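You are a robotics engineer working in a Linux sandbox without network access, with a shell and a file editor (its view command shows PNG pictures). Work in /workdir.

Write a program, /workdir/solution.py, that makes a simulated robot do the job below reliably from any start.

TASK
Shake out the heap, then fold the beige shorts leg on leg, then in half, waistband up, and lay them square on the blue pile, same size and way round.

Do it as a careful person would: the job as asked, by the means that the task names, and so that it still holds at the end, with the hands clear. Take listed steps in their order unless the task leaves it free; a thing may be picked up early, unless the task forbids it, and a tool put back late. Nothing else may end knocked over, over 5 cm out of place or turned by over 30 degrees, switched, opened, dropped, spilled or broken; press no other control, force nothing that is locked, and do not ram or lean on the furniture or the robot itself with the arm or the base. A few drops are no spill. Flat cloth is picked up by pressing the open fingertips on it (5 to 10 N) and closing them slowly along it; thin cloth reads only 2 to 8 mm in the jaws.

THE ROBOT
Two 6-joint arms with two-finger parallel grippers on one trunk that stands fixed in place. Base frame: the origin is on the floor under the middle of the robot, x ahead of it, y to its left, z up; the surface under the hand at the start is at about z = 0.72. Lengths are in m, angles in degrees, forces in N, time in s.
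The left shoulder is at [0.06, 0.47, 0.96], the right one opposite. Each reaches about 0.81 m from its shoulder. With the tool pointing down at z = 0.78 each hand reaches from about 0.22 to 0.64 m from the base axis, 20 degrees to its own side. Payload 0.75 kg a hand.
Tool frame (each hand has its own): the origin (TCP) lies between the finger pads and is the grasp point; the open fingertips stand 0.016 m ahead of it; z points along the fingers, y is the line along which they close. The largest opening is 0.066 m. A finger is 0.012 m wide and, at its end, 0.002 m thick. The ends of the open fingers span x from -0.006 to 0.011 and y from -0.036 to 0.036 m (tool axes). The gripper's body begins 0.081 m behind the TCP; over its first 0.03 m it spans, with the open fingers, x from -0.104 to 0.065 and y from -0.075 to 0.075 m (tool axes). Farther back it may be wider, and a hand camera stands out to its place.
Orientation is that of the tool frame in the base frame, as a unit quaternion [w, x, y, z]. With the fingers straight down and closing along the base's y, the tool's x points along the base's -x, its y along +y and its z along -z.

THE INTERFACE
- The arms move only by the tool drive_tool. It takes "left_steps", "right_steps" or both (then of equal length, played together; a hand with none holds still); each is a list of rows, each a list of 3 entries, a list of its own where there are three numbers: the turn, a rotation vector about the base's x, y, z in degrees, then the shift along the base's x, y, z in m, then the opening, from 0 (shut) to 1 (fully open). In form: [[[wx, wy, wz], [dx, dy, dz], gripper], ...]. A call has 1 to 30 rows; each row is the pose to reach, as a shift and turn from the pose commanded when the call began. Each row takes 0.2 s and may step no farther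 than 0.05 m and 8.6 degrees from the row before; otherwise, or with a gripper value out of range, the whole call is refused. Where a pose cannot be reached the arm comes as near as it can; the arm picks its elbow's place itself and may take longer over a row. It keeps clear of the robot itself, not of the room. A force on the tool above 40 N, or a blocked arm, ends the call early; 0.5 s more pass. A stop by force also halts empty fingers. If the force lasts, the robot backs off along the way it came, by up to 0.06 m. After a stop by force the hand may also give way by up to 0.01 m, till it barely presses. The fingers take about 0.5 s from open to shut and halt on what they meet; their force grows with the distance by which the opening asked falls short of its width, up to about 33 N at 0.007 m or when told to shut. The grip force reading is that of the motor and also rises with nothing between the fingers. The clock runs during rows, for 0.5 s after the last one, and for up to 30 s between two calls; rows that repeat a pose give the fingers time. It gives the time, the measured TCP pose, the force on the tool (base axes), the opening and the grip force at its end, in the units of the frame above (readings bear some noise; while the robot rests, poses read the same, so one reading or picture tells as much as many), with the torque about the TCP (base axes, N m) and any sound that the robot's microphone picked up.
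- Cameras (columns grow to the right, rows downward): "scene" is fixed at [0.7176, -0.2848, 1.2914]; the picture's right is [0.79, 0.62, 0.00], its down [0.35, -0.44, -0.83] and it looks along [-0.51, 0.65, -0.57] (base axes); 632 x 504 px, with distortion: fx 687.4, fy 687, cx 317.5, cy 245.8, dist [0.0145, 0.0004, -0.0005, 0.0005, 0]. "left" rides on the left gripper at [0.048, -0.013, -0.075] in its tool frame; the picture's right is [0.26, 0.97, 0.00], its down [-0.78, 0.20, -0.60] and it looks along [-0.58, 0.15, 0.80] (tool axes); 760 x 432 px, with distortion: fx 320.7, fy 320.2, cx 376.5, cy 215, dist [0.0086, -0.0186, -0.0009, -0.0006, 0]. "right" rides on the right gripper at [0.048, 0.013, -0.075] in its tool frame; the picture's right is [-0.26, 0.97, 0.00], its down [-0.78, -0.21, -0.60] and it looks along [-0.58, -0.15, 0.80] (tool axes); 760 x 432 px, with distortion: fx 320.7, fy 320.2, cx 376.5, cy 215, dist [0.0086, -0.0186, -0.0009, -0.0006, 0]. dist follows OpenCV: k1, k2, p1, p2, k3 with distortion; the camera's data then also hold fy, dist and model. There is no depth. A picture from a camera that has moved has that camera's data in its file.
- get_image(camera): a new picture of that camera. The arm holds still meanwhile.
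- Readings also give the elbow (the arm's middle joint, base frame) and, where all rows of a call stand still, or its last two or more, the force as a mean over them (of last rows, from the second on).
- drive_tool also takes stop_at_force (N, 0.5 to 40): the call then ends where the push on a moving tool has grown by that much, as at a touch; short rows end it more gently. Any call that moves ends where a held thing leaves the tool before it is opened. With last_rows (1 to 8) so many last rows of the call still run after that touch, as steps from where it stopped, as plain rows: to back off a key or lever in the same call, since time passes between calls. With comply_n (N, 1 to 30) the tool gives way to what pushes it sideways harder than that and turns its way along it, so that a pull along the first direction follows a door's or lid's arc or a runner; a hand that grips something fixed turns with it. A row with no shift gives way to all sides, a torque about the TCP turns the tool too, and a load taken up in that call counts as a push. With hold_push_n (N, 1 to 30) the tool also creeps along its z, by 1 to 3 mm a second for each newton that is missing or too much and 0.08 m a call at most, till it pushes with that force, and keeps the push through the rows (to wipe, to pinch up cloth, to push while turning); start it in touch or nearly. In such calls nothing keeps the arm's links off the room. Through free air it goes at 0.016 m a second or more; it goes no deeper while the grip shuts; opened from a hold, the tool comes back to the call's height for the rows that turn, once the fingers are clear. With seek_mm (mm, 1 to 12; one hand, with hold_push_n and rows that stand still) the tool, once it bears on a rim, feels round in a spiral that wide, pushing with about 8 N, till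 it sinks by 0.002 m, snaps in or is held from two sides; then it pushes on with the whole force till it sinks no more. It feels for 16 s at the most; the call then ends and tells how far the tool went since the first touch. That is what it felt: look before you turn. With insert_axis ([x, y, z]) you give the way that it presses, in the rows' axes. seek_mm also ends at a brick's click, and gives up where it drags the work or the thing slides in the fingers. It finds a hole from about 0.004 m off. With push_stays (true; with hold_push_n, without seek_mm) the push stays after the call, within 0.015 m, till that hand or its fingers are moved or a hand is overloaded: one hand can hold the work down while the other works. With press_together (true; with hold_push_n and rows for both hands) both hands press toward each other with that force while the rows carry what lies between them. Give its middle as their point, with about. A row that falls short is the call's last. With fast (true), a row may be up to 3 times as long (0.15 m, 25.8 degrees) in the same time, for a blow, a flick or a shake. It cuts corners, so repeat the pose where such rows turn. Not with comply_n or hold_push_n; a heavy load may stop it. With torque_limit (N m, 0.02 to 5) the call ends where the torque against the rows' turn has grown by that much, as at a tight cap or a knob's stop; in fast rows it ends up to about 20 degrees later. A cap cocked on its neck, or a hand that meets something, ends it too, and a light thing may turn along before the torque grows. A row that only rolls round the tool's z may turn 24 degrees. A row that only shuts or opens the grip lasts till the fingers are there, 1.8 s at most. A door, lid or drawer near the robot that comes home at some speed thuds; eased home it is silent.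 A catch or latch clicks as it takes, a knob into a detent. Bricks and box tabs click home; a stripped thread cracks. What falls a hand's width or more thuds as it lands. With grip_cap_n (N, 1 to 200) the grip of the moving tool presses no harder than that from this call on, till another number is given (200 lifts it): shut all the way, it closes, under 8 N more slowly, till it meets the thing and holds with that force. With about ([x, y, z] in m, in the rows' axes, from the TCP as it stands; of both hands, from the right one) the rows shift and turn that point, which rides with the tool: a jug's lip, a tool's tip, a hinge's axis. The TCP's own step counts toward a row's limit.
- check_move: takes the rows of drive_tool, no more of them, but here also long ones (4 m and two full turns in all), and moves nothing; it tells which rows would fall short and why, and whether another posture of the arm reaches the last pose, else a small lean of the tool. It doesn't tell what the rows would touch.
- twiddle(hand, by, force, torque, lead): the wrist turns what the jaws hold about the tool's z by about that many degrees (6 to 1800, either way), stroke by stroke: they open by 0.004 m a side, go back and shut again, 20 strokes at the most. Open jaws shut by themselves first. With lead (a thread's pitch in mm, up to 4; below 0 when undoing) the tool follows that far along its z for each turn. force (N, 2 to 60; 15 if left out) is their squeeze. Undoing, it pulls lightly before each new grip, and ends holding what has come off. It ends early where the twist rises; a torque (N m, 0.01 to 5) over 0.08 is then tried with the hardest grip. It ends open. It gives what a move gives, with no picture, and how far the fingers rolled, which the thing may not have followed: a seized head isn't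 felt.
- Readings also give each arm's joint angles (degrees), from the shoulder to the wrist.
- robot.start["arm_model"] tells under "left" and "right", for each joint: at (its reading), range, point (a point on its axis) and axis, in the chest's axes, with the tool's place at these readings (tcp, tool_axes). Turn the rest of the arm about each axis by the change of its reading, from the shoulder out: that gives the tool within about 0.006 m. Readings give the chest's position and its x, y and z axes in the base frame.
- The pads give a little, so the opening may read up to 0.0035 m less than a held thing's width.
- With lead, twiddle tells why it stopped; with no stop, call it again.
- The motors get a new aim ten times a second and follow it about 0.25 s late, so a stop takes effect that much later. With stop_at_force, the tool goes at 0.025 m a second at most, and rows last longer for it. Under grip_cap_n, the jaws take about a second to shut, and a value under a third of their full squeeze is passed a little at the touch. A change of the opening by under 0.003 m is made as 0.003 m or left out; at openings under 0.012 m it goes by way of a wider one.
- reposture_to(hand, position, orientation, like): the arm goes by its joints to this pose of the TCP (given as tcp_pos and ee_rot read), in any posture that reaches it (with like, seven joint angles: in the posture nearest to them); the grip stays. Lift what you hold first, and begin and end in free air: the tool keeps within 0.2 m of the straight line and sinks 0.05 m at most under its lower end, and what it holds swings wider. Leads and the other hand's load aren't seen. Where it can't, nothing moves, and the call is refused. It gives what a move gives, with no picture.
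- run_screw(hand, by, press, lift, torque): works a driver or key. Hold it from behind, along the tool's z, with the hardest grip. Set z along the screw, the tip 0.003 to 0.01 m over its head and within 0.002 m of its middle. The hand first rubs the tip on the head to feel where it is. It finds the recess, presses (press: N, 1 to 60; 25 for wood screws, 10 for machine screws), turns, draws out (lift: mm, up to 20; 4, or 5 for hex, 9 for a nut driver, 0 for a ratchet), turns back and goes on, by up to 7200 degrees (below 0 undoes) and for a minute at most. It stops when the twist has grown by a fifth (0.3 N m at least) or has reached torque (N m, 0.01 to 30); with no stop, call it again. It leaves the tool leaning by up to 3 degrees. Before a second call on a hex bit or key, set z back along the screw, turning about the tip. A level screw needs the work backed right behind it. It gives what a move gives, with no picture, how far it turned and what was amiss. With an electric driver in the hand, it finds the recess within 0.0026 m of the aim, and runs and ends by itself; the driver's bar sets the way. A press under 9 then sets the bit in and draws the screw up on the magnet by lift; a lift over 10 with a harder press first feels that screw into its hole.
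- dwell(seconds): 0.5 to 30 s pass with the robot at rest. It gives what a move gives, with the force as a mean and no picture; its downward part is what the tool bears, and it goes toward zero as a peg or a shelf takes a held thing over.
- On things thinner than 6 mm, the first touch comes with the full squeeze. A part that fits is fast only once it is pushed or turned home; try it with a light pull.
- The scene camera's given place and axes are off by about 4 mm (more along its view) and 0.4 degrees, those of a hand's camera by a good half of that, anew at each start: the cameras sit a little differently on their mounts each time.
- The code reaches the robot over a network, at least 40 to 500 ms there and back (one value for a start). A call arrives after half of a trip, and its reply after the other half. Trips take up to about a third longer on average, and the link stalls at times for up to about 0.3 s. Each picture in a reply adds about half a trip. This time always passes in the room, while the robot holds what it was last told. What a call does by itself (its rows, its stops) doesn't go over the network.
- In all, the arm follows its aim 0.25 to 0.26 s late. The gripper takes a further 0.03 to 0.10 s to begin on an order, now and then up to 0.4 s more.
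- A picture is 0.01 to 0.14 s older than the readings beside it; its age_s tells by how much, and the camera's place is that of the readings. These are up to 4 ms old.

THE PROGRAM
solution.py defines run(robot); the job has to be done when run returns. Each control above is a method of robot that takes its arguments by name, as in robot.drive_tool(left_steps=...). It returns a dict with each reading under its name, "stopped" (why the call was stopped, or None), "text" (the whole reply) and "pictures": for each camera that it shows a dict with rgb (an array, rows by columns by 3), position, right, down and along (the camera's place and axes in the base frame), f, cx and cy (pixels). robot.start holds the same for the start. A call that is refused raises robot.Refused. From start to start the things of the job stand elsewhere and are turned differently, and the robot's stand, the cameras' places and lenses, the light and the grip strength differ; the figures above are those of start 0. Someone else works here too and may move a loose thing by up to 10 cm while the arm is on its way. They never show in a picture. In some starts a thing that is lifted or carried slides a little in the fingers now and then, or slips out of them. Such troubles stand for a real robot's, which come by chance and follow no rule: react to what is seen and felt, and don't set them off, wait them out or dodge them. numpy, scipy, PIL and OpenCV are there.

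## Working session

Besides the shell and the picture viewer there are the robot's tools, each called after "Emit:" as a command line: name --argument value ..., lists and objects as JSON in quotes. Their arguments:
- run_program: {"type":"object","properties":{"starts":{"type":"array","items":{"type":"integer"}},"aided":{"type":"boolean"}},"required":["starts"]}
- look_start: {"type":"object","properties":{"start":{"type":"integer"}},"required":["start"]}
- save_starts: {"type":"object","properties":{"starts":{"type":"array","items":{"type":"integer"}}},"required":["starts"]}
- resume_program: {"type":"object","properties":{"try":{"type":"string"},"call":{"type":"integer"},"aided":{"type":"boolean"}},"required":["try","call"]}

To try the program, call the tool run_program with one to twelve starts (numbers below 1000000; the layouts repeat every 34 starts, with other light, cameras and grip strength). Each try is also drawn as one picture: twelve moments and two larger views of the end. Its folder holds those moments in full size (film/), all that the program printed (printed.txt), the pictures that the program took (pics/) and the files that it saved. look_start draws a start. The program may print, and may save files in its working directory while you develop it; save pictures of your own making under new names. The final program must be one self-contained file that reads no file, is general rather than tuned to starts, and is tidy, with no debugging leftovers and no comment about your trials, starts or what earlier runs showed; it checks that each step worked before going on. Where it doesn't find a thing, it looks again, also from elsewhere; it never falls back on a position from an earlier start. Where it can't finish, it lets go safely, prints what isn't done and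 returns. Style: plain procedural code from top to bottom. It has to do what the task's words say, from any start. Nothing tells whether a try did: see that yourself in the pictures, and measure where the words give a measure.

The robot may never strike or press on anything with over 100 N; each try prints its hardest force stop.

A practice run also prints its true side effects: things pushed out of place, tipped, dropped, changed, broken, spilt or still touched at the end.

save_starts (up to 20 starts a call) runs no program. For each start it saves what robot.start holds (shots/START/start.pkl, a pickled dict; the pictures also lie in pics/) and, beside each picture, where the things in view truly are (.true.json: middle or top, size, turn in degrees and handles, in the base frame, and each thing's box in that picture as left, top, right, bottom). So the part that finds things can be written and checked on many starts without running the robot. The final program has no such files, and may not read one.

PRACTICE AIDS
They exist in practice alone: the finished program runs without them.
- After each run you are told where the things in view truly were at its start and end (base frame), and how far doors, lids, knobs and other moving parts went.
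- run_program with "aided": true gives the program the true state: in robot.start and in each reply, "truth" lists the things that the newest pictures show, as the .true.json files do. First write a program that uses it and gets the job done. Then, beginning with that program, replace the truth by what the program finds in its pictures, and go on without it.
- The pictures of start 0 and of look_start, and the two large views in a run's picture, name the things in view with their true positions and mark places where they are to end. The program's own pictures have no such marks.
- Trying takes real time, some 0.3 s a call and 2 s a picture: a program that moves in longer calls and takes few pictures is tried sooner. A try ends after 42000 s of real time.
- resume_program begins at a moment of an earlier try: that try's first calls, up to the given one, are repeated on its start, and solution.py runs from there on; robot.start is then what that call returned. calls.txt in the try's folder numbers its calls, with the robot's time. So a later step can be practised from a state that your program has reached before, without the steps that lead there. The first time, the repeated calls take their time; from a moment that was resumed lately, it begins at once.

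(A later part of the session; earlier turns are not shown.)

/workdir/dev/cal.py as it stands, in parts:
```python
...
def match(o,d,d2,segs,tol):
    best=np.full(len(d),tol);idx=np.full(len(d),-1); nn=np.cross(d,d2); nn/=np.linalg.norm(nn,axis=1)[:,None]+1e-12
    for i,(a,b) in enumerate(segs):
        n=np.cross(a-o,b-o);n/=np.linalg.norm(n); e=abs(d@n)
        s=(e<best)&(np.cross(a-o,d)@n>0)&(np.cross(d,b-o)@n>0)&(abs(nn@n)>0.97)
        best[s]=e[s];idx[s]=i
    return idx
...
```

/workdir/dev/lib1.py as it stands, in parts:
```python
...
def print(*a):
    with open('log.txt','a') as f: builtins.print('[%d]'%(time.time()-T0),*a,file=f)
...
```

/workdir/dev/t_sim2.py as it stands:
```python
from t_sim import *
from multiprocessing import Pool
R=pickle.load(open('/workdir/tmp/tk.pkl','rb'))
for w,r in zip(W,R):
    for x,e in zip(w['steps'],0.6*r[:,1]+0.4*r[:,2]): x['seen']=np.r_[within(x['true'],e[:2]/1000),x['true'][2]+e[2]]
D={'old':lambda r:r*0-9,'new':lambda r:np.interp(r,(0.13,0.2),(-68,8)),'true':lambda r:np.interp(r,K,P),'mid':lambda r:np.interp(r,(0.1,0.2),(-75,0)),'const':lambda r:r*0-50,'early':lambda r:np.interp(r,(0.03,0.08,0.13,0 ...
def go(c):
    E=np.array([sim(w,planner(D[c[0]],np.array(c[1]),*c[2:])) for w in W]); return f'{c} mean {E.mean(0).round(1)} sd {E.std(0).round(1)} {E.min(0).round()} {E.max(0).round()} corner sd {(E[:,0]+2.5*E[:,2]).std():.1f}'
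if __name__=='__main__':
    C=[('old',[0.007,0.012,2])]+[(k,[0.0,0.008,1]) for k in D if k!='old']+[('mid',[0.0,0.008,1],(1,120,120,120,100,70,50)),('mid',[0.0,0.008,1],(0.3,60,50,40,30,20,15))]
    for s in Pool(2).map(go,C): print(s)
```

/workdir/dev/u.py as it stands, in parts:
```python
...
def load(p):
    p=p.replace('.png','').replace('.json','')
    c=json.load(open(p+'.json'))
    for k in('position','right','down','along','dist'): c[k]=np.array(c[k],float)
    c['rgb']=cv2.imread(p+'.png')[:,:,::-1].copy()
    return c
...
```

```bash
cd /workdir; for s in 534 533 543 536; do echo "== $s"; awk '/\] doubled/{f=1} /\] folded \[0/{if(f){print; exit}} f' runs/050_start$s/log.txt | grep -vE "\] (low|track)" | cut -c1-200; done
```

```text
== 534
[1460|167.8] doubled [0.602, 0.092, 99.091] [[-0.015, -0.002], [0.015, 0.276]] true [[0.204, 0.28], [0.229, 0.253], [-0.25, 0.186], [-0.258, 0.182], [-0.265, 0.022]]
[1460|167.8] misfit 0.018
[1460|167.8] bites [([0.57, 0.071], (-23, 20)), ([0.394, 0.074], (9, 44))]
[1515|177.7] press left [0.572, 0.071, 0.742] err [4, -6, -8] r [0.5, -1.4, 0.4] Fz 12.5 w 66.0 g 0.0
[1515|177.7] press right [0.384, 0.073, 0.742] err [4, 5, -10] r [-0.8, -1.1, 0.0] Fz 14.3 w 66.0 g 0.1
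[1542|178.9] firm left [0.575, 0.069, 0.742] err [8, -8, 15] r [0.6, -2.4, 0.7] Fz 18.7 w 66.0 g 0.5
[1542|178.9] firm right [0.386, 0.075, 0.741] err [6, 7, 15] r [-1.0, -2.0, -0.3] Fz 19.0 w 66.0 g 0.0
[1613|182.0] shut left [0.572, 0.064, 0.742] err [7, -12, 9] r [1.0, -3.0, 0.0] Fz 8.7 w 6.6 g 17.7
[1613|182.0] shut right [0.394, 0.075, 0.742] err [11, 7, 9] r [-1.3, -2.3, 1.0] Fz 3.8 w 8.3 g 27.0
[1653|183.6] lift left [0.559, 0.074, 0.758] err [-6, -2, -29] r [-0.1, 1.1, 0.4] Fz -9.3 w 6.3 g 17.6
[1653|183.6] lift right [0.383, 0.066, 0.764] err [0, -2, -23] r [0.2, -0.2, -0.3] Fz -10.3 w 8.9 g 15.5
[1653|183.6] layers True [6.3, 8.9]
[1740|188.8] shake left [0.619, 0.185, 1.161] err [4, -4, -17] r [-1.3, -1.1, 0.0] Fz -14.1 w 6.3 g 17.3
[1740|188.8] shake right [0.538, 0.026, 1.169] err [0, 13, -6] r [-2.1, 0.1, 0.3] Fz -12.3 w 8.3 g 13.0
[1740|188.8] hung left [0.619, 0.185, 1.161] err [4, -4, -17] r [-1.3, -1.1, 0.0] Fz -14.1 w 6.3 g 17.3
[1740|188.8] hung right [0.538, 0.026, 1.169] err [0, 13, -6] r [-2.1, 0.1, 0.3] Fz -12.3 w 8.3 g 13.0
[1740|188.8] span 0.182 0.168
[1793|192.6] over left [0.446, 0.271, 0.754] err [8, -1, -5] r [0.1, -1.5, -0.8] Fz -5.0 w 6.3 g 18.2
[1793|192.6] over right [0.364, 0.105, 0.755] err [3, 6, -3] r [-1.3, -0.3, 0.3] Fz 5.3 w 8.3 g 13.2
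[1793|192.6] place [0.46, 0.31, -25.0]
[1879|198.0] folded [0.488, 0.146, -26.0] grip [-0.09, 0.093] [0.019999999552965164, 0.023000000044703484]
== 533
[1482|187.4] doubled [0.582, 0.112, 104.609] [[-0.015, -0.0], [0.015, 0.276]] true [[0.221, 0.274], [0.223, 0.209], [-0.238, 0.196], [-0.248, 0.18], [-0.255, 0.017]]
[1482|187.4] misfit 0.018
[1482|187.4] bites [([0.554, 0.089], (-9, 16)), ([0.377, 0.074], (25, 44))]
[1540|199.5] press left [0.55, 0.09, 0.742] err [4, -3, -8] r [0.9, -1.2, 0.1] Fz 12.5 w 66.0 g 0.1
[1540|199.5] press right [0.369, 0.069, 0.744] err [5, 4, -7] r [-0.3, -1.0, -0.0] Fz 13.0 w 65.7 g 0.1
[1566|201.0] firm left [0.554, 0.087, 0.742] err [8, -6, 15] r [1.2, -2.2, 0.5] Fz 19.4 w 66.0 g 0.4
[1566|201.0] firm right [0.372, 0.073, 0.743] err [8, 8, 14] r [-0.6, -2.0, -0.2] Fz 19.3 w 65.7 g 0.6
[1642|204.2] shut left [0.555, 0.086, 0.742] err [11, -6, 9] r [1.1, -2.6, -0.1] Fz 7.6 w 3.4 g 24.2
[1642|204.2] shut right [0.377, 0.073, 0.744] err [11, 7, 9] r [-0.4, -2.1, 0.7] Fz 10.7 w 7.4 g 15.5
[1681|206.1] lift left [0.544, 0.092, 0.766] err [0, 0, -22] r [-0.2, 0.5, 0.1] Fz -8.5 w 3.7 g 14.4
[1681|206.1] lift right [0.369, 0.066, 0.767] err [3, 1, -22] r [0.3, 0.3, -0.1] Fz -10.5 w 7.1 g 14.3
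[1681|206.1] layers True [3.7, 7.1]
[1770|211.4] shake left [0.612, 0.163, 1.168] err [5, -9, -9] r [-0.4, -0.7, -0.2] Fz -13.4 w 3.7 g 14.5
[1770|211.4] shake right [0.48, 0.039, 1.161] err [1, 8, -15] r [-1.1, 0.8, 0.5] Fz -12.3 w 6.8 g 14.5
[1770|211.4] hung left [0.612, 0.163, 1.168] err [5, -9, -9] r [-0.4, -0.7, -0.2] Fz -13.4 w 3.7 g 14.5
[1770|211.4] hung right [0.48, 0.039, 1.161] err [1, 8, -15] r [-1.1, 0.8, 0.5] Fz -12.3 w 6.8 g 14.5
[1770|211.4] span 0.182 0.175
[1826|215.7] over left [0.472, 0.301, 0.753] err [2, -10, -6] r [0.4, -0.7, 0.3] Fz -5.4 w 3.7 g 14.5
[1826|215.7] over right [0.35, 0.171, 0.753] err [8, -2, -5] r [-0.4, 0.1, 0.3] Fz 8.6 w 6.8 g 14.9
[1826|215.7] place [0.505, 0.34, -45.0]
[1920|221.6] folded [0.465, 0.147, -47.0] grip [-0.106, 0.113] [0.04500000178813934, 0.010999999940395355]
== 543
[1805|219.1] doubled [0.58, 0.1, 100.996] [[-0.015, 0.0], [0.015, 0.272]] true [[0.22, 0.272], [0.223, 0.223], [-0.248, 0.204], [-0.243, 0.188], [-0.254, 0.023]]
[1805|219.1] misfit 0.011
[1805|219.1] bites [([0.551, 0.079], (-13, 16)), ([0.376, 0.076], (21, 44))]
[1851|231.2] press left [0.553, 0.08, 0.744] err [6, -2, -6] r [0.6, -1.3, -0.0] Fz 13.1 w 66.0 g 0.1
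[1851|231.2] press right [0.366, 0.073, 0.745] err [3, 6, -7] r [-0.6, -1.3, -0.1] Fz 14.2 w 66.0 g 0.2
[1877|232.7] firm left [0.556, 0.077, 0.744] err [10, -4, 15] r [1.0, -2.3, 0.2] Fz 19.5 w 66.0 g 0.1
[1877|232.7] firm right [0.368, 0.077, 0.744] err [5, 10, 15] r [-0.8, -2.3, -0.4] Fz 18.9 w 66.0 g 0.2
[1945|236.2] shut left [0.556, 0.074, 0.744] err [11, -6, 9] r [1.3, -2.6, -0.2] Fz 8.2 w 4.4 g 7.1
[1945|236.2] shut right [0.373, 0.077, 0.745] err [8, 9, 10] r [-1.1, -2.4, 0.3] Fz 7.1 w 8.5 g 25.9
[1976|238.1] lift left [0.544, 0.083, 0.762] err [0, 3, -27] r [-0.9, 1.2, -0.1] Fz -8.6 w 3.7 g 13.8
[1976|238.1] lift right [0.366, 0.07, 0.77] err [1, 2, -20] r [-0.2, 0.2, -0.7] Fz -10.5 w 8.8 g 13.3
[1976|238.1] layers True [3.7, 8.8]
[2043|244.2] shake left [0.62, 0.221, 1.168] err [13, -7, -10] r [-0.7, -0.6, -0.1] Fz -13.5 w 3.7 g 13.9
[2043|244.2] shake right [0.494, 0.088, 1.163] err [4, 14, -11] r [-1.6, 0.3, 0.3] Fz -10.5 w 7.8 g 12.3
[2043|244.2] hung left [0.62, 0.221, 1.168] err [13, -7, -10] r [-0.7, -0.6, -0.1] Fz -13.5 w 3.7 g 13.9
[2043|244.2] hung right [0.494, 0.088, 1.163] err [4, 14, -11] r [-1.6, 0.3, 0.3] Fz -10.5 w 7.8 g 12.3
[2043|244.2] span 0.184 0.175
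[2091|248.5] over left [0.461, 0.349, 0.751] err [2, -4, -8] r [-0.2, -0.6, 0.1] Fz -7.4 w 3.7 g 13.2
[2091|248.5] over right [0.338, 0.205, 0.76] err [-3, 3, -12] r [-1.2, 0.7, -0.1] Fz 7.0 w 7.8 g 13.2
[2091|248.5] place [0.49, 0.385, -40.0]
[2184|254.9] folded [0.483, 0.21, -39.0] grip [-0.102, 0.096] [0.08699999749660492, 0.00800000037997961]
== 536
[1955|241.3] doubled [0.577, 0.083, 102.376] [[-0.015, 0.0], [0.015, 0.276]] true [[0.225, 0.245], [0.21, 0.281], [-0.259, 0.173], [-0.249, 0.166], [-0.262, 0.018]]
[1955|241.3] misfit 0.013
[1955|241.3] bites [([0.541, 0.06], (-28, 16)), ([0.371, 0.053], (12, 40))]
[1998|253.2] press left [0.541, 0.062, 0.74] err [6, -3, -10] r [0.5, -1.4, -0.2] Fz 13.1 w 65.5 g 0.0
[1998|253.2] press right [0.363, 0.051, 0.741] err [5, 4, -10] r [-0.3, -1.1, -0.2] Fz 13.7 w 65.9 g 0.0
[2019|254.7] firm left [0.545, 0.059, 0.74] err [10, -6, 14] r [0.6, -2.5, -0.0] Fz 20.6 w 65.5 g 0.1
[2019|254.7] firm right [0.366, 0.055, 0.741] err [8, 8, 15] r [-0.8, -2.0, -0.5] Fz 20.1 w 65.9 g 0.1
[2085|259.2] shut left [0.538, 0.05, 0.74] err [5, -15, 9] r [1.4, -2.8, 0.3] Fz 9.5 w 8.1 g 18.8
[2085|259.2] shut right [0.372, 0.054, 0.741] err [12, 7, 9] r [-0.8, -2.2, 0.7] Fz 7.3 w 11.8 g 21.6
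[2114|261.0] lift left [0.528, 0.06, 0.76] err [-5, -5, -26] r [0.4, 0.9, 0.5] Fz -8.4 w 7.7 g 12.3
[2114|261.0] lift right [0.363, 0.047, 0.767] err [3, 0, -19] r [0.3, 0.1, -0.2] Fz -9.8 w 12.0 g 14.1
[2222|270.8] press right [0.36, 0.053, 0.741] err [2, 7, -10] r [-0.9, -1.0, -0.6] Fz 12.5 w 65.9 g 0.0
[2238|272.3] firm right [0.363, 0.057, 0.741] err [5, 10, 15] r [-1.3, -1.9, -1.2] Fz 20.6 w 65.9 g 0.2
[2280|275.7] shut right [0.368, 0.058, 0.741] err [8, 11, 9] r [-1.6, -2.2, 0.2] Fz 7.2 w 8.8 g 22.3
[2302|277.5] lift right [0.364, 0.047, 0.765] err [4, 0, -21] r [-0.0, 0.1, -0.4] Fz -10.9 w 9.2 g 13.8
[2302|277.5] layers True [7.6, 9.2]
[2357|282.9] shake left [0.576, 0.151, 1.167] err [7, -5, -12] r [-0.9, -0.6, 0.0] Fz -14.0 w 6.7 g 12.2
[2357|282.9] shake right [0.498, -0.002, 1.167] err [2, 10, -10] r [-2.2, 0.4, 0.2] Fz -12.2 w 9.4 g 14.6
[2357|282.9] hung left [0.576, 0.151, 1.167] err [7, -5, -12] r [-0.9, -0.6, 0.0] Fz -14.0 w 6.7 g 12.2
[2357|282.9] hung right [0.498, -0.002, 1.167] err [2, 10, -10] r [-2.2, 0.4, 0.2] Fz -12.2 w 9.4 g 14.6
[2357|282.9] span 0.174 0.162
[2399|287.0] over left [0.397, 0.234, 0.753] err [6, -5, -6] r [0.0, -0.9, -0.3] Fz -4.9 w 6.6 g 12.2
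[2399|287.0] over right [0.322, 0.078, 0.757] err [3, 5, -1] r [-1.2, -0.3, 0.1] Fz 4.5 w 9.4 g 14.4
[2399|287.0] place [0.415, 0.28, -25.0]
[2467|292.7] folded [0.438, 0.091, -27.0] grip [-0.098, 0.109] [0.012000000104308128, 0.019999999552965164]
```

```bash
cd /workdir/dev; python3 t_tm.py 50; cat > t_sim6.py <<'EOF'
from t_sim5 import *
D['half']=lambda r:np.interp(r,(0.13,0.2),(-40,-5))
D['third']=lambda r:np.interp(r,(0.13,0.2),(-28,-5))
if __name__=='__main__':
    z=[0]*7
    C=[([0.007,0.012,2],'old',z),([0.007,0.016,3],'old',z,(1,0),[66]*7),([0.004,0.016,1.7],'half',z,(1,0),[62]*7),([0.004,0.016,1.7],'half',z,(1,0),[60,60,60,64,68,68,68]),([0.005,0.016,2],'third',z,(1,0),[60,60,60,64,68,68,68]),([-0.002,0.01,0.5],'early',[.02,.02,.02,.012,.005,0,0],(1,-1.4))]
    for s in Pool(2).map(go,C): print(s)
EOF
python3 t_sim6.py
```

```text
512   grip [-77,86]   [-89,105]  [-96,124]  res [-3,5,2,-1,-6,-1]    d [76,71,65,63,59,48]      dir [88,110,148,173,145,117]   end  2
516 R grip [-83,128]  [-104,130] [-133,138] res [1,4,6,3,-10,-4]     d [114,104,94,91,77,60]    dir [61,116,156,-177,153,127]  end  5
534   grip [-34,82]   [-68,106]  [-98,101]  res [-13,-4,-4,-7,-10,-7] d [79,89,84,76,67,50]      dir [46,105,129,147,171,161]   end -7
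536   grip [-76,86]   [-86,106]  [-100,114] res [-7,1,0,-3,-7,-3]    d [81,74,71,61,60,41]      dir [85,101,146,156,155,142]   end -1
537   grip [-84,92]   [-85,111]  [-97,123]  res [-3,4,3,-2,-8,-1]    d [87,83,73,69,62,46]      dir [77,116,150,170,146,126]   end  0
538   grip [-79,95]   [-85,112]  [-82,117]  res [1,6,3,0,-8,-2]      d [96,93,81,69,65,61]      dir [63,115,146,167,157,132]   end  3
540   grip [-77,87]   [-83,111]  [-91,123]  res [-7,1,1,-2,-7,-3]    d [77,77,65,63,59,43]      dir [85,105,141,154,158,142]   end  0
541   grip [-87,89]   [-91,112]  [-96,121]  res [-3,3,2,-2,-5,-2]    d [82,71,67,62,61,37]      dir [90,108,138,161,144,139]   end -1
542   grip [-80,85]   [-84,104]  [-91,119]  res [-2,3,1,-2,-6,-2]    d [85,82,75,68,65,49]      dir [71,115,137,165,160,125]   end -1
543   grip [-105,63]  [-105,82]  [-102,110] res [14,16,11,6,-6,-3]   d [97,93,82,82,71,64]      dir [62,120,153,-179,146,111]  end  1
([0.007, 0.012, 2], 'old', [0, 0, 0, 0, 0, 0, 0])
     mean [-5.2, -4.7, -1.2, 522.8, 728.4] sd [7.5 3.5 2.6] [-29.  -9. -10.] [7.0, 4.0, 3.0, 602.0, 822.0] corner sd 12.9
([0.007, 0.016, 3], 'old', [0, 0, 0, 0, 0, 0, 0], (1, 0), [66, 66, 66, 66, 66, 66, 66])
     mean [-4.0, -1.3, -0.0, 534.8, 733.2] sd [6.8 2.8 2.4] [-26.  -5.  -8.] [7.0, 5.0, 4.0, 613.0, 828.0] corner sd 11.6
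([0.004, 0.016, 1.7], 'half', [0, 0, 0, 0, 0, 0, 0], (1, 0), [62, 62, 62, 62, 62, 62, 62])
     mean [1.1, 3.3, 0.7, 553.4, 741.9] sd [6.6 2.6 2.4] [-20.  -2.  -8.] [12.0, 8.0, 4.0, 636.0, 836.0] corner sd 11.4
([0.004, 0.016, 1.7], 'half', [0, 0, 0, 0, 0, 0, 0], (1, 0), [60, 60, 60, 64, 68, 68, 68])
     mean [1.1, 3.2, 0.7, 552.5, 741.2] sd [6.5 2.5 2.3] [-20.  -1.  -7.] [12.0, 8.0, 4.0, 634.0, 836.0] corner sd 11.1
([0.005, 0.016, 2], 'third', [0, 0, 0, 0, 0, 0, 0], (1, 0), [60, 60, 60, 64, 68, 68, 68])
     mean [-1.0, 1.3, 0.2, 541.6, 736.3] sd [6.8 2.5 2.4] [-23.  -3.  -8.] [9.0, 6.0, 4.0, 622.0, 830.0] corner sd 11.5
([-0.002, 0.01, 0.5], 'early', [0.02, 0.02, 0.02, 0.012, 0.005, 0, 0], (1, -1.4))
     mean [0.3, 2.1, 0.8, 599.3, 759.6] sd [6.1 3.2 2.2] [-17.  -5.  -7.] [14.0, 9.0, 4.0, 701.0, 864.0] corner sd 9.3
```

```bash
cd /workdir/dev; cat > t_pass.py <<'EOF'
"""t_pass.py RUNS: per pass, which corner the left hand held, its jaw reading and how far the pass got"""
import pickle,glob,re,sys,numpy as np
N=['H0','H1','W2','W3','neck']
for run in map(int,sys.argv[1].split(',')):
  for d in sorted(glob.glob(f'/workdir/runs/{run:03d}_start*')):
    try: L=pickle.load(open(d+'/log.pkl','rb')); T=open(d+'/log.txt').read()
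    except Exception: continue
    parts=re.split(r'(?=\[\d+\|\S+\] PASS)',T)[1:]
    for k,p in enumerate(parts):
        if k==0 and len(sys.argv)<3: continue
        t0=float(re.match(r'\[\d+\|(\S+)\]',p)[1]); t1=float(re.findall(r'\[\d+\|(\S+)\]',p)[-1])
        fan=[e for e in L if t0<=e['t']<=t1 and e['tag'].startswith('fan') and 'beige shorts' in e['truth']]
        held=''
        if fan:
            e=fan[0]; t=e['truth']['beige shorts']; P=np.array(t['own_corners']+[t['neck']]); dist=np.linalg.norm(P-e['reply']['left_tcp_pos'],axis=1)
            held=' '.join(f'{N[i]}:{dist[i]*1000:.0f}' for i in np.argsort(dist)[:2] if dist[i]<0.09)
        print(run,d[-3:].strip('t'),k,'%4d s'%(t1-t0),'lifts',re.findall(r'lift left.* w (\S+)',p.split('shake left')[0]),'shaken',re.findall(r'shake left.* w (\S+)',p)[:1],held.ljust(14),'right',re.findall(r'lift right.* w (\S+)',p.split('fling')[0]),'flat',[x for x in re.findall(r'\] flat \[.*\] (0\S+ \S+)',p)],'FOLDED' if 'folded [0' in p else '')
EOF
python3 t_pass.py 50,47,49,34,33,32,31,30,29,28 | tr -d "'" | cut -c1-170; python3 t_pass.py 47,49,50 all | awk '$3==0' | tr -d "'" | cut -c1-90 | head -40
```

```text
50 533 1  101 s lifts [3.4] shaken [3.4] H1:25          right [] flat [] 
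50 533 2   97 s lifts [2.2] shaken [1.9] H1:19          right [] flat [] 
50 533 3   96 s lifts [2.8] shaken [2.2] H1:28          right [] flat [] 
50 533 4   76 s lifts [2.8] shaken [2.8] H1:27          right [2.8] flat [0.292 0.608] 
50 533 5  120 s lifts [3.1] shaken [3.1]                right [] flat [] 
50 533 6  140 s lifts [4.3, 4.3, 4.0] shaken [3.7]                right [] flat [] 
50 533 7    5 s lifts [] shaken []                right [] flat [] 
50 535 1  104 s lifts [6.8, 0.0, 6.5] shaken [6.5] W3:19 W2:24    right [4.1] flat [0.449 0.588] 
50 535 2   23 s lifts [1.7] shaken [0.7]                right [] flat [] 
50 535 3  101 s lifts [3.7] shaken [3.4]                right [6.8, 6.8, 9.2] flat [0.363 0.581] 
50 535 4   84 s lifts [3.1] shaken [3.1]                right [5.8, 3.1] flat [0.407 0.65] 
50 535 5   75 s lifts [2.7] shaken [2.0]                right [3.4] flat [0.422 0.552] 
50 535 6   63 s lifts [2.7] shaken [2.4]                right [4.8] flat [0.387 0.529] 
50 535 7   97 s lifts [6.5, 3.1] shaken [2.7]                right [] flat [] 
50 535 8   79 s lifts [4.1] shaken [4.1]                right [] flat [] 
50 535 9   78 s lifts [3.7] shaken [3.7]                right [] flat [] 
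50 535 10    0 s lifts [] shaken []                right [] flat [] 
50 543 1  179 s lifts [4.8, 4.4, 4.1] shaken [4.1] W3:10          right [5.4, 4.4] flat [0.349 0.951] 
50 543 2  274 s lifts [4.1] shaken [4.1] W2:15          right [3.1] flat [0.322 0.896, 0.363 0.968, 0.371 0.972] FOLDED
34 374 1  148 s lifts [5.7, 4.9] shaken [3.4] W2:40          right [1.6, 3.1] flat [0.357 0.957] 
34 376 1   73 s lifts [2.0] shaken [2.0] W3:20          right [2.2] flat [0.37 0.964] 
34 376 2   91 s lifts [3.6] shaken [3.2] W3:10          right [4.1] flat [] 
34 377 1   97 s lifts [6.7, 7.6, 4.4] shaken [4.1] W3:11          right [4.1] flat [0.325 0.845] 
34 377 2   97 s lifts [5.3, 4.6] shaken []                right [2.8] flat [] 
34 379 1   84 s lifts [3.1] shaken [2.9] W3:23          right [2.0] flat [0.354 0.919] 
34 379 2  138 s lifts [6.0, 5.0, 4.3] shaken [4.3] W3:10          right [5.0] flat [] 
34 380 1   72 s lifts [3.2] shaken [3.2] W3:8           right [4.3] flat [0.384 0.92] 
34 380 2  170 s lifts [6.8, 6.5, 6.5] shaken [6.5] W3:42          right [4.0] flat [0.354 0.696] 
34 383 1   69 s lifts [3.9] shaken [3.9] W3:18          right [6.8] flat [0.326 0.511] 
34 383 2  164 s lifts [5.0, 5.8, 5.8] shaken [5.7] W3:6           right [6.0, 2.7] flat [0.316 0.808] 
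34 385 1   69 s lifts [3.1] shaken [3.1] W3:19          right [6.4] flat [0.398 0.583] 
34 385 2   43 s lifts [] shaken []                right [] flat [] 
34 388 1   76 s lifts [3.2] shaken [3.2] W3:9           right [2.8] flat [0.393 0.389] 
34 388 2  184 s lifts [6.8, 6.0] shaken [5.6] neck:42        right [2.6, 3.8] flat [0.475 0.686] 
34 391 1  112 s lifts [4.0] shaken [3.8] W3:11          right [3.6] flat [0.381 0.544] 
34 391 2  174 s lifts [3.2] shaken [3.2] H0:73          right [1.2, 0.8, 1.4] flat [] 
34 395 1   95 s lifts [8.3, 3.6] shaken [3.1] W3:30          right [2.3] flat [0.372 0.951] 
34 395 2  121 s lifts [2.9] shaken [3.1] W3:13          right [3.1] flat [0.414 0.501] 
34 398 1   61 s lifts [3.7] shaken [3.7] W3:10          right [5.8] flat [0.386 0.541] 
34 398 2  137 s lifts [2.4] shaken [2.4] H0:13          right [1.7, 3.4] flat [0.44 0.748] 
34 403 1   65 s lifts [3.6] shaken [3.3] W3:15          right [6.3] flat [0.363 0.795] 
34 403 2  119 s lifts [4.3, 4.0] shaken [3.6]                right [2.6] flat [0.351 0.504] 
33 340 1   90 s lifts [5.4, 7.0, 6.2] shaken [6.5] W3:29          right [] flat [] 
33 340 2   69 s lifts [4.6, 3.8] shaken [3.5] W3:14          right [] flat [] 
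33 340 3   45 s lifts [4.1] shaken [3.8] W3:15          right [] flat [] 
33 340 4  113 s lifts [5.4, 4.3, 4.6] shaken [4.6] W3:19          right [4.3] flat [0.416 0.438] 
33 340 5   50 s lifts [2.7] shaken [2.4] W3:5           right [] flat [] 
33 340 6   15 s lifts [7.3] shaken []                right [] flat [] 
33 342 1  109 s lifts [5.1, 5.1, 4.8] shaken [4.8] W3:11          right [2.6] flat [0.411 0.622] 
33 342 2   42 s lifts [3.8] shaken [3.8] W3:3           right [] flat [] 
33 342 3   94 s lifts [4.5, 4.2, 9.3] shaken [5.1]                right [] flat [] 
33 342 4   77 s lifts [9.0, 7.4, 6.4] shaken [3.5] H1:89          right [] flat [] 
33 342 5  133 s lifts [4.2, 5.1, 5.4] shaken [5.1]                right [6.4] flat [0.369 0.84, 0.406 0.889] 
33 342 6   23 s lifts [3.5] shaken [3.5]                right [] flat [] 
33 343 1  121 s lifts [4.6, 5.0, 4.8] shaken [4.8] H1:72          right [2.5] flat [0.469 0.727] 
33 343 2   55 s lifts [1.9] shaken [1.8] H1:26          right [] flat [] 
33 343 3   75 s lifts [3.7] shaken [3.4] H1:25 neck:51  right [4.6] flat [0.457 0.502] 
33 343 4  128 s lifts [4.6, 4.2, 3.7] shaken [4.0]                right [2.7] flat [0.426 0.672] 
33 343 5   52 s lifts [1.9] shaken [1.9]                right [] flat [] 
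33 343 6   71 s lifts [3.2] shaken [3.0]                right [3.6] flat [0.434 0.615] 
33 343 7   70 s lifts [3.0] shaken [3.0]                right [4.0] flat [0.425 0.697] 
33 343 8   24 s lifts [3.2] shaken [3.2]                right [] flat [] 
33 345 1  118 s lifts [5.3, 4.8, 7.7] shaken [7.3] neck:32        right [2.4] flat [0.415 0.57] 
33 345 2   79 s lifts [5.7, 4.0] shaken [3.5] neck:13        right [] flat [] 
33 345 3   52 s lifts [2.4] shaken [2.2] neck:9         right [] flat [] 
33 345 4   50 s lifts [2.4] shaken [2.2] neck:12        right [] flat [] 
33 345 5   81 s lifts [6.6, 2.2] shaken [2.2] neck:10        right [] flat [] 
33 345 6   18 s lifts [5.1] shaken []                right [] flat [] 
33 346 1  245 s lifts [4.3, 3.6] shaken [3.6] W3:9           right [4.0] flat [0.37 0.948, 0.379 0.922] FOLDED
33 346 2  118 s lifts [6.1, 5.8, 6.1] shaken [6.1] W3:17 H1:52    right [] flat [] 
33 346 3  100 s lifts [5.0, 4.0] shaken [3.6] W3:30 H1:48    right [2.9] flat [0.42 0.437] 
33 346 4   96 s lifts [6.8, 6.1, 4.0] shaken [3.6] H1:63          right [] flat [] 
33 346 5   17 s lifts [4.3] shaken []                right [] flat [] 
33 351 1   79 s lifts [9.0, 4.8, 6.3] shaken [5.7] H1:81          right [] flat [] 
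33 351 2   59 s lifts [5.1, 4.1] shaken [4.1] H1:82          right [] flat [] 
33 351 3   85 s lifts [5.0, 5.3, 4.8] shaken [4.7] H1:65          right [] flat [] 
33 351 4   84 s lifts [5.5, 5.1, 5.1] shaken [5.2] H1:83          right [] flat [] 
33 351 5   59 s lifts [4.1] shaken [4.0]                right [3.0] flat [0.407 0.704] 
33 351 6   46 s lifts [3.4] shaken [3.1] H1:85          right [] flat [] 
33 351 7   41 s lifts [2.7] shaken [2.8] H1:76          right [] flat [] 
33 351 8   41 s lifts [2.4] shaken [2.4]                right [] flat [] 
33 351 9   42 s lifts [2.0] shaken [2.0] H1:82          right [] flat [] 
33 351 10   41 s lifts [2.5] shaken [2.3]                right [] flat [] 
33 351 11    0 s lifts [] shaken []                right [] flat [] 
33 361 1   63 s lifts [0.0, 2.0] shaken [2.0]                right [] flat [] 
33 361 2   78 s lifts [5.8, 4.3, 3.5] shaken [3.2] H0:44          right [] flat [] 
33 361 3   43 s lifts [2.6] shaken [2.6] H0:28          right [] flat [] 
33 361 4   48 s lifts [3.2] shaken [3.2] H0:30          right [] flat [] 
33 361 5   42 s lifts [4.1] shaken [4.3] H0:18          right [] flat [] 
33 361 6   43 s lifts [3.2] shaken [3.5] H0:21          right [] flat [] 
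33 361 7   43 s lifts [3.2] shaken [3.5] H0:21          right [] flat [] 
33 361 8   19 s lifts [3.5] shaken [3.5]                right [] flat [] 
32 307 1  138 s lifts [2.9] shaken [3.2] W2:16          right [] flat [] 
32 307 2  222 s lifts [6.1, 5.5, 5.5] shaken [5.5] W2:70          right [] flat [] 
32 309 1  131 s lifts [4.0] shaken [3.4] W3:20          right [] flat [] 
32 309 2  155 s lifts [3.6] shaken [2.4]                right [] flat [] 
32 314 1  134 s lifts [3.2] shaken [3.2] W3:19          right [] flat [] 
32 314 2   45 s lifts [1.6] shaken [0.0]                right [] flat [] 
32 318 1  155 s lifts [3.4] shaken [3.0] W3:25          right [] flat [] 
32 318 2  205 s lifts [6.5, 3.0] shaken [3.0] W3:58          right [] flat [] 
32 324 1  136 s lifts [2.9] shaken [2.9] W2:30          right [] flat [] 
32 324 2  157 s lifts [3.7] shaken [3.6] neck:73        right [] flat [] 
32 325 1  137 s lifts [3.5] shaken [3.2] W3:10          right [] flat [] 
32 325 2  188 s lifts [0.0, 3.8] shaken [3.5]                right [] flat [] 
32 329 1  128 s lifts [2.5] shaken [2.5] W2:29          right [] flat [] 
32 329 2  175 s lifts [4.7, 2.9] shaken [2.9] W2:36          right [] flat [] 
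32 331 1  128 s lifts [3.0] shaken [2.7] W3:19          right [] flat [] 
32 331 2  100 s lifts [6.0, 2.1] shaken [2.1] H1:56          right [] flat [] 
32 333 1  162 s lifts [2.7] shaken [2.4] W2:19          right [] flat [] 
32 333 2  184 s lifts [4.4, 5.4, 3.1] shaken [3.1]                right [] flat [] 
32 334 1  133 s lifts [3.9] shaken [3.9] W2:26          right [] flat [] 
32 334 2  186 s lifts [5.4, 4.8, 5.0] shaken [4.2]                right [] flat [] 
32 336 1  130 s lifts [3.7] shaken [3.7] W3:24          right [] flat [] 
32 336 2  209 s lifts [6.9, 6.0, 6.9] shaken [6.0] H1:64 W3:64    right [] flat [] 
32 337 1  131 s lifts [3.1] shaken [2.9] W3:22          right [] flat [] 
32 337 2  154 s lifts [2.4] shaken [2.5] neck:68        right [] flat [] 
31 272 1   75 s lifts [1.9] shaken [1.9]                right [7.1] flat [] 
31 272 2   71 s lifts [6.2] shaken [4.7]                right [4.0] flat [] 
31 272 3   41 s lifts [6.8] shaken [3.7]                right [] flat [] 
31 272 4   48 s lifts [3.7] shaken [3.7]                right [] flat [] 
31 272 5   42 s lifts [6.2] shaken [5.9]                right [] flat [] 
31 272 6   89 s lifts [2.5] shaken [2.5]                right [3.4, 6.5] flat [0.305 0.456] 
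31 272 7  103 s lifts [3.1] shaken [3.4]                right [2.2, 2.8] flat [0.357 0.739] 
31 274 1   42 s lifts [2.6] shaken [2.7]                right [] flat [] 
31 274 2   41 s lifts [3.1] shaken [3.3]                right [] flat [] 
31 274 3   41 s lifts [3.4] shaken [3.4]                right [] flat [] 
31 274 4   41 s lifts [6.2] shaken [6.1]                right [] flat [] 
31 274 5   42 s lifts [] shaken []                right [5.9] flat [] 
31 274 6   70 s lifts [6.2] shaken [6.1]                right [3.8] flat [] 
31 274 7   42 s lifts [] shaken []                right [4.8] flat [] 
31 274 8   70 s lifts [4.3] shaken [4.4]                right [4.5] flat [] 
31 274 9   40 s lifts [4.5] shaken [4.5]                right [] flat [] 
31 274 10   53 s lifts [6.1] shaken [5.6]                right [6.5] flat [] 
31 277 1   67 s lifts [2.9] shaken [2.5]                right [7.3] flat [] 
31 277 2   38 s lifts [4.0] shaken [3.6]                right [] flat [] 
31 277 3   40 s lifts [4.2] shaken [3.8]                right [] flat [] 
31 277 4   38 s lifts [4.0] shaken [3.8]                right [] flat [] 
31 277 5   90 s lifts [4.0] shaken [4.2]                right [1.9] flat [0.38 0.57] 
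31 277 6   65 s lifts [4.2] shaken [4.2]                right [2.9] flat [] 
31 277 7   48 s lifts [] shaken []                right [4.0] flat [] 
31 277 8   73 s lifts [4.2] shaken [4.0]                right [2.9] flat [] 
31 278 1   94 s lifts [2.3] shaken [2.3]                right [2.0, 3.5] flat [0.383 0.389] 
31 278 2  115 s lifts [2.0] shaken [2.0]                right [2.3, 4.3] flat [0.372 0.7, 0.389 0.923] 
31 278 3   42 s lifts [4.7] shaken [4.7]                right [] flat [] 
31 278 4   73 s lifts [3.9] shaken [3.5]                right [5.9] flat [] 
31 278 5   47 s lifts [7.0] shaken [5.1]                right [] flat [] 
31 278 6   91 s lifts [2.7] shaken [2.7]                right [3.5] flat [0.372 0.439] 
31 278 7   43 s lifts [0.0, 5.1] shaken [4.7]                right [] flat [] 
31 289 1   41 s lifts [] shaken []                right [5.4] flat [] 
31 289 2  116 s lifts [3.9] shaken [3.6]                right [2.1, 2.4, 3.0] flat [0.364 0.709, 0.388 0.971] 
31 289 3   41 s lifts [5.7] shaken [3.6]                right [] flat [] 
31 289 4   43 s lifts [4.8] shaken [4.8]                right [] flat [] 
31 289 5   24 s lifts [] shaken []                right [10.2] flat [] 
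31 289 6   46 s lifts [4.5] shaken [4.2]                right [] flat [] 
31 289 7  120 s lifts [3.9] shaken [3.6]                right [4.8, 8.1] flat [0.378 0.638, 0.378 0.966] 
31 289 8   38 s lifts [4.2] shaken [4.2]                right [] flat [] 
31 289 9   22 s lifts [4.5] shaken [4.2]                right [] flat [] 
31 290 1   45 s lifts [2.4] shaken [2.4]                right [] flat [] 
31 290 2   93 s lifts [2.6] shaken [2.6]                right [9.5] flat [0.38 0.553] 
31 290 3   39 s lifts [3.5] shaken [3.5]                right [] flat [] 
31 290 4   70 s lifts [3.3] shaken [2.6]                right [3.7] flat [] 
31 290 5   42 s lifts [] shaken []                right [2.9] flat [] 
31 290 6  155 s lifts [3.3] shaken [2.9]                right [9.5, 4.4] flat [0.368 0.704, 0.383 0.964] 
31 290 7   56 s lifts [3.3] shaken [3.5]                right [4.6] flat [] 
31 293 1   42 s lifts [3.2] shaken [3.2]                right [] flat [] 
31 293 2   70 s lifts [3.8] shaken [3.8]                right [4.0] flat [] 
31 293 3   74 s lifts [4.0] shaken [3.6]                right [3.6] flat [] 
31 293 4   94 s lifts [2.8] shaken [2.8]                right [2.8] flat [0.38 0.511] 
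31 293 5   39 s lifts [3.6] shaken [3.2]                right [] flat [] 
31 293 6  151 s lifts [3.0] shaken [3.0]                right [3.6, 2.8] flat [0.345 0.631, 0.385 0.938] 
31 298 1   70 s lifts [3.0] shaken [2.8]                right [4.1] flat [] 
31 298 2   42 s lifts [5.7] shaken [5.7]                right [] flat [] 
31 298 3   41 s lifts [] shaken []                right [7.6] flat [] 
31 298 4   43 s lifts [8.7] shaken [8.3]                right [] flat [] 
31 298 5   43 s lifts [3.0] shaken [2.5]                right [] flat [] 
31 298 6   42 s lifts [3.2] shaken [3.2]                right [] flat [] 
31 298 7   42 s lifts [3.9] shaken [3.9]                right [] flat [] 
31 298 8   44 s lifts [6.9] shaken [5.7]                right [] flat [] 
31 298 9   43 s lifts [5.3] shaken [4.4]                right [] flat [] 
31 298 10   23 s lifts [3.9] shaken [3.5]                right [] flat [] 
31 299 1   99 s lifts [3.2] shaken [3.1]                right [2.2, 2.9] flat [0.38 0.463] 
31 299 2  104 s lifts [3.9] shaken [3.7]                right [0.0, 2.6] flat [] 
31 299 3   44 s lifts [2.6] shaken [2.7]                right [] flat [] 
31 299 4   92 s lifts [1.5] shaken [1.7]                right [2.7] flat [0.343 0.501] 
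31 299 5   92 s lifts [2.7] shaken [2.6]                right [2.6, 3.1] flat [0.371 0.558] 
31 299 6   76 s lifts [3.6] shaken [3.7]                right [4.3] flat [] 
31 299 7    0 s lifts [] shaken []                right [] flat [] 
31 302 1   85 s lifts [4.6] shaken [4.6]                right [2.3] flat [] 
31 302 2   83 s lifts [2.5] shaken [2.5]                right [4.4] flat [] 
31 302 3   88 s lifts [6.1] shaken [5.0]                right [6.9] flat [] 
31 302 4   49 s lifts [4.0] shaken [4.0]                right [] flat [] 
31 302 5   49 s lifts [3.4] shaken [3.2]                right [] flat [] 
31 302 6   80 s lifts [2.5] shaken [2.7]                right [2.7] flat [] 
31 302 7    0 s lifts [] shaken []                right [] flat [] 
31 303 1   72 s lifts [4.1] shaken [4.1]                right [2.3] flat [] 
31 303 2  164 s lifts [2.3] shaken [2.6]                right [4.9, 2.6, 9.6] flat [0.358 0.741, 0.384 0.962] 
31 303 3   41 s lifts [5.2] shaken [5.2]                right [] flat [] 
31 303 4   42 s lifts [3.8] shaken [3.8]                right [] flat [] 
31 303 5   91 s lifts [2.6] shaken [2.6]                right [3.2, 3.5] flat [0.444 0.527] 
31 303 6   40 s lifts [3.2] shaken [3.5]                right [] flat [] 
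31 303 7   51 s lifts [2.6] shaken [2.6]                right [4.3] flat [] 
31 304 1   45 s lifts [4.5] shaken [4.5]                right [] flat [] 
31 304 2   67 s lifts [1.9] shaken [2.2]                right [2.6] flat [] 
31 304 3   69 s lifts [3.5] shaken [3.8]                right [6.4] flat [] 
31 304 4   71 s lifts [6.1] shaken [6.1]                right [3.2] flat [] 
31 304 5   42 s lifts [3.8] shaken [3.8]                right [] flat [] 
31 304 6   44 s lifts [] shaken []                right [3.8] flat [] 
31 304 7   44 s lifts [5.1] shaken [5.1]                right [] flat [] 
31 304 8   42 s lifts [4.5] shaken [4.2]                right [] flat [] 
31 304 9   27 s lifts [5.4] shaken [4.5]                right [] flat [] 
30 259 1  105 s lifts [6.4, 5.3, 7.5] shaken [7.5]                right [] flat [] 
30 259 2  111 s lifts [6.6, 6.4, 5.5] shaken [5.5]                right [] flat [] 
30 259 3  117 s lifts [4.4, 4.4, 5.3] shaken [5.1]                right [2.6] flat [0.406 0.382] 
30 259 4   27 s lifts [5.5] shaken []                right [] flat [] 
30 264 1   95 s lifts [8.2, 4.6, 3.6] shaken [3.6]                right [] flat [] 
30 264 2   87 s lifts [6.2, 3.4] shaken [3.4]                right [2.0] flat [0.411 0.457] 
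30 264 3   62 s lifts [4.0] shaken [3.8]                right [4.2] flat [0.377 0.434] 
30 264 4   85 s lifts [4.6, 4.0] shaken [3.6] neck:88        right [2.7] flat [0.356 0.474] 
30 264 5    4 s lifts [] shaken []                right [] flat [] 
29 rt0 1  170 s lifts [4.0] shaken [3.8] W2:25          right [] flat [] 
29 rt0 2   73 s lifts [3.8] shaken [3.8] H0:40          right [] flat [] 
29 rt0 3  131 s lifts [3.6] shaken [3.6] H1:48          right [3.1] flat [0.396 0.848, 0.433 0.836] 
29 rt0 4   16 s lifts [6.1] shaken []                right [] flat [] 
29 12 1   73 s lifts [3.0] shaken [2.7] neck:28        right [] flat [] 
29 12 2  107 s lifts [3.0] shaken [2.4] H1:83          right [2.4] flat [0.45 0.876] 
29 12 3  100 s lifts [4.3, 4.3, 4.1] shaken [4.1]                right [3.0] flat [] 
29 13 1  212 s lifts [3.9] shaken [3.9] W2:17          right [] flat [] 
29 13 2   81 s lifts [3.0] shaken [3.0] H0:10          right [] flat [] 
29 13 3   76 s lifts [2.4] shaken [2.4] H1:33          right [] flat [] 
29 13 4   23 s lifts [3.9] shaken [3.9]                right [] flat [] 
29 15 1  187 s lifts [3.1] shaken [2.7] W2:33          right [] flat [] 
29 15 2  106 s lifts [2.7] shaken [2.7]                right [4.3] flat [0.344 0.614] 
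29 15 3   85 s lifts [2.3] shaken [2.7]                right [3.1] flat [0.496 0.649] 
29 15 4   52 s lifts [3.9] shaken [3.9]                right [3.9] flat [] 
29 17 1  122 s lifts [5.0, 4.3, 4.5] shaken [4.0] neck:39        right [] flat [] 
29 17 2   90 s lifts [3.0] shaken [2.7]                right [3.2] flat [0.391 0.735] 
29 17 3   77 s lifts [9.0, 3.2] shaken [3.0] H0:6           right [] flat [] 
29 rt2 1   80 s lifts [2.4] shaken [2.7] neck:26        right [6.7] flat [0.334 0.769] 
29 rt2 2   86 s lifts [4.1] shaken [4.1] H1:22 H0:35    right [5.7] flat [0.44 0.572] 
29 rt2 3  126 s lifts [5.4, 6.2, 6.2] shaken [4.1] W3:27          right [3.8] flat [] 
29 rt3 1   74 s lifts [2.2] shaken [2.2] W3:28          right [] flat [] 
29 rt3 2   95 s lifts [5.8, 2.6] shaken [2.9] neck:29        right [] flat [] 
29 rt3 3  113 s lifts [3.8] shaken [3.5]                right [2.2] flat [0.397 0.863, 0.437 0.84] 
29 rt3 4   75 s lifts [2.9] shaken [2.9] H0:60          right [] flat [] 
29 rt3 5   28 s lifts [3.8] shaken [3.8]                right [] flat [] 
29 rt5 1  276 s lifts [5.9, 4.4, 5.0] shaken [4.6] W2:7           right [2.9] flat [0.373 0.976, 0.378 0.975] FOLDED
29 rt6 1   94 s lifts [3.0] shaken [2.9] W2:16          right [] flat [] 
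29 rt6 2   89 s lifts [2.9] shaken [2.6] H0:51          right [] flat [] 
29 rt6 3   34 s lifts [4.9] shaken []                right [] flat [] 
29 rt7 1  171 s lifts [3.9] shaken [3.5] W3:21          right [] flat [] 
29 rt7 2   74 s lifts [3.9] shaken [3.9] H1:48          right [] flat [] 
29 rt7 3  115 s lifts [6.7, 9.9, 4.1] shaken [4.4] H0:48          right [] flat [] 
29 rt7 4   23 s lifts [3.0] shaken [3.0]                right [] flat [] 
29 rt8 1   73 s lifts [2.7] shaken [1.9] neck:21        right [] flat [] 
29 rt8 2  115 s lifts [5.7, 6.5, 7.2] shaken [6.5] H1:25          right [] flat [] 
29 rt8 3   32 s lifts [3.4] shaken [3.0] H0:24          right [] flat [] 
29 rt9 1  194 s lifts [4.0] shaken [4.2] W3:11          right [] flat [] 
29 rt9 2   81 s lifts [2.7] shaken [2.7] H1:21          right [] flat [] 
29 rt9 3  146 s lifts [5.7, 3.5] shaken [2.7] H0:48          right [2.9] flat [0.445 0.723] 
29 rt9 4    0 s lifts [] shaken []                right [] flat [] 
28 204 1  129 s lifts [4.8, 2.8] shaken [2.2] neck:10        right [] flat [] 
28 204 2   62 s lifts [3.1] shaken [2.8]                right [4.5] flat [] 
28 205 1   81 s lifts [4.0] shaken [3.7] neck:11        right [] flat [] 
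28 205 2  130 s lifts [3.7] shaken [3.4]                right [1.9] flat [0.472 0.819, 0.467 0.809] 
28 205 3   54 s lifts [4.0] shaken [3.7] W3:70 neck:76  right [1.9] flat [] 
28 206 1  244 s lifts [3.1] shaken [3.1] W2:17          right [3.9] flat [0.377 0.906, 0.383 0.974] FOLDED
28 207 1  129 s lifts [2.8] shaken [2.2] H1:62          right [3.7] flat [0.437 0.799, 0.44 0.791] 
28 207 2   59 s lifts [4.7] shaken []                right [2.8] flat [] 
28 209 1  136 s lifts [4.0] shaken [4.0] W3:14          right [1.6, 2.5] flat [0.394 0.611, 0.417 0.637] 
28 209 2   81 s lifts [5.9, 2.7] shaken [2.5]                right [2.0] flat [] 
28 209 3   89 s lifts [3.4] shaken [3.6] W2:14          right [2.0] flat [0.367 0.968, 0.38 0.971] 
28 210 1  115 s lifts [5.0, 2.5] shaken [2.5]                right [] flat [] 
28 210 2   84 s lifts [3.9] shaken [3.9] W2:69          right [] flat [] 
28 210 3   73 s lifts [2.6] shaken [2.7] H0:46          right [] flat [] 
28 210 4   89 s lifts [0.0, 0.4, 3.1] shaken [3.0] neck:34        right [2.9] flat [] 
28 211 1  149 s lifts [2.4] shaken [2.1] neck:14        right [8.1] flat [0.41 0.729, 0.419 0.7] 
28 211 2   21 s lifts [7.2] shaken []                right [] flat [] 
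28 217 1   73 s lifts [3.1] shaken [2.6] neck:13        right [] flat [] 
28 217 2  131 s lifts [6.5, 5.4, 5.3] shaken [3.9] H0:77          right [] flat [] 
28 217 3   44 s lifts [3.7] shaken [3.7]                right [] flat [] 
28 221 1  265 s lifts [7.4, 5.3, 4.1] shaken [3.9] W2:30          right [5.1] flat [0.356 0.961, 0.382 0.961] FOLDED
28 224 1   82 s lifts [2.6] shaken [2.0] neck:13        right [] flat [] 
28 224 2  118 s lifts [2.0] shaken [2.0]                right [3.3] flat [0.381 0.755, 0.408 0.792] 
28 224 3    0 s lifts [] shaken []                right [] flat [] 
28 226 1  175 s lifts [4.5, 5.7] shaken [5.4] W3:22          right [3.0, 2.4] flat [0.367 0.53, 0.359 0.52] 
28 226 2   51 s lifts [3.6] shaken [3.6]                right [2.4] flat [] 
28 233 1  129 s lifts [2.5] shaken [2.5]                right [3.6] flat [0.343 0.645, 0.357 0.672] 
28 233 2   57 s lifts [4.0] shaken [4.0]                right [3.2] flat [] 
47 444 0  268 s lifts [3.0] shaken [3.0] W3:20          right [2.3] flat [0.371 0.964, 0.3
47 445 0  318 s lifts [6.6, 6.6, 6.3] shaken [5.9] W3:24          right [2.4] flat [0.375 
47 446 0  299 s lifts [3.0] shaken [3.0] W3:30          right [2.7] flat [0.355 0.892, 0.3
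47 447 0  257 s lifts [2.9] shaken [2.9] W3:32          right [2.1] flat [0.372 0.953, 0.3
47 448 0  398 s lifts [3.0] shaken [3.0] W3:32          right [3.0] flat [0.37 0.903, 0.37
47 449 0  304 s lifts [5.2, 3.7] shaken [3.7] W3:15          right [1.9] flat [0.364 0.908
47 451 0  225 s lifts [3.0] shaken [3.0] W3:21          right [3.6] flat [0.372 0.961, 0.3
47 452 0  214 s lifts [2.7] shaken [2.7] W3:33          right [2.0] flat [0.373 0.959, 0.3
47 454 0  228 s lifts [6.1, 3.0] shaken [3.0] W3:14          right [1.9] flat [0.375 0.958
47 459 0  209 s lifts [3.1] shaken [2.9] W3:25          right [4.3] flat [0.365 0.917, 0.3
47 461 0  222 s lifts [3.2] shaken [3.1] W3:27          right [1.8] flat [0.369 0.928, 0.3
47 464 0  208 s lifts [3.1] shaken [3.3] W3:21          right [1.8] flat [0.368 0.949, 0.3
49 476 0  207 s lifts [3.2] shaken [3.2] W3:34          right [1.9] flat [0.378 0.908, 0.3
49 477 0  227 s lifts [2.9] shaken [2.9] W3:38          right [1.9] flat [0.37 0.959, 0.38
49 484 0  318 s lifts [4.7, 4.3, 4.3] shaken [4.3] W3:23          right [2.3] flat [0.353 
49 487 0  306 s lifts [4.9, 4.1] shaken [4.1] W3:16          right [2.3] flat [0.359 0.893
49 489 0  235 s lifts [3.5] shaken [3.1] W3:12          right [3.5] flat [0.366 0.954, 0.3
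49 490 0  325 s lifts [2.7] shaken [2.7] W3:46          right [3.4] flat [0.346 0.906, 0.3
49 491 0  230 s lifts [2.6] shaken [2.9] W3:41          right [2.9] flat [0.37 0.956, 0.37
49 492 0  233 s lifts [2.9] shaken [3.1] W3:48          right [2.1] flat [0.377 0.968, 0.3
49 494 0  290 s lifts [2.6] shaken [2.6] W3:35          right [2.7] flat [0.373 0.941, 0.3
49 496 0  265 s lifts [4.8, 4.1] shaken [3.8] W3:20          right [3.2] flat [0.358 0.865
49 497 0  299 s lifts [5.3, 4.6, 3.8] shaken [3.5] W3:27          right [3.2] flat [0.354 
49 505 0  255 s lifts [3.2] shaken [3.2] W3:50          right [4.2] flat [0.37 0.967, 0.38
50 512 0  240 s lifts [3.2] shaken [2.8] W3:23          right [2.4] flat [0.363 0.932, 0.3
50 516 0  238 s lifts [3.0] shaken [3.0] W3:24          right [2.2] flat [0.377 0.939, 0.3
50 533 0  189 s lifts [2.8] shaken [2.8] W3:42          right [3.7] flat [0.37 0.951, 0.36
50 534 0  215 s lifts [3.3] shaken [3.3] W3:28          right [2.0] flat [0.372 0.961, 0.3
50 535 0  155 s lifts [2.7] shaken [2.7] W3:33          right [2.7] flat [0.371 0.939, 0.3
50 536 0  310 s lifts [7.6, 6.3, 3.1] shaken [3.1] W3:24          right [2.0] flat [0.375 
50 537 0  242 s lifts [2.4] shaken [2.4] W3:48          right [3.2] flat [0.364 0.924, 0.3
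50 538 0  265 s lifts [3.9] shaken [3.0] W3:40          right [3.9] flat [0.357 0.95, 0.37
50 540 0  217 s lifts [3.0] shaken [3.0] W3:27          right [3.2] flat [0.367 0.949, 0.3
50 541 0  237 s lifts [2.6] shaken [2.6] W3:37          right [2.9] flat [0.368 0.951, 0.3
50 542 0  241 s lifts [2.7] shaken [2.7] W3:39          right [3.9] flat [0.352 0.928, 0.3
50 543 0  222 s lifts [5.1, 4.1] shaken [4.1] W3:23          right [3.1] flat [0.352 0.814
```

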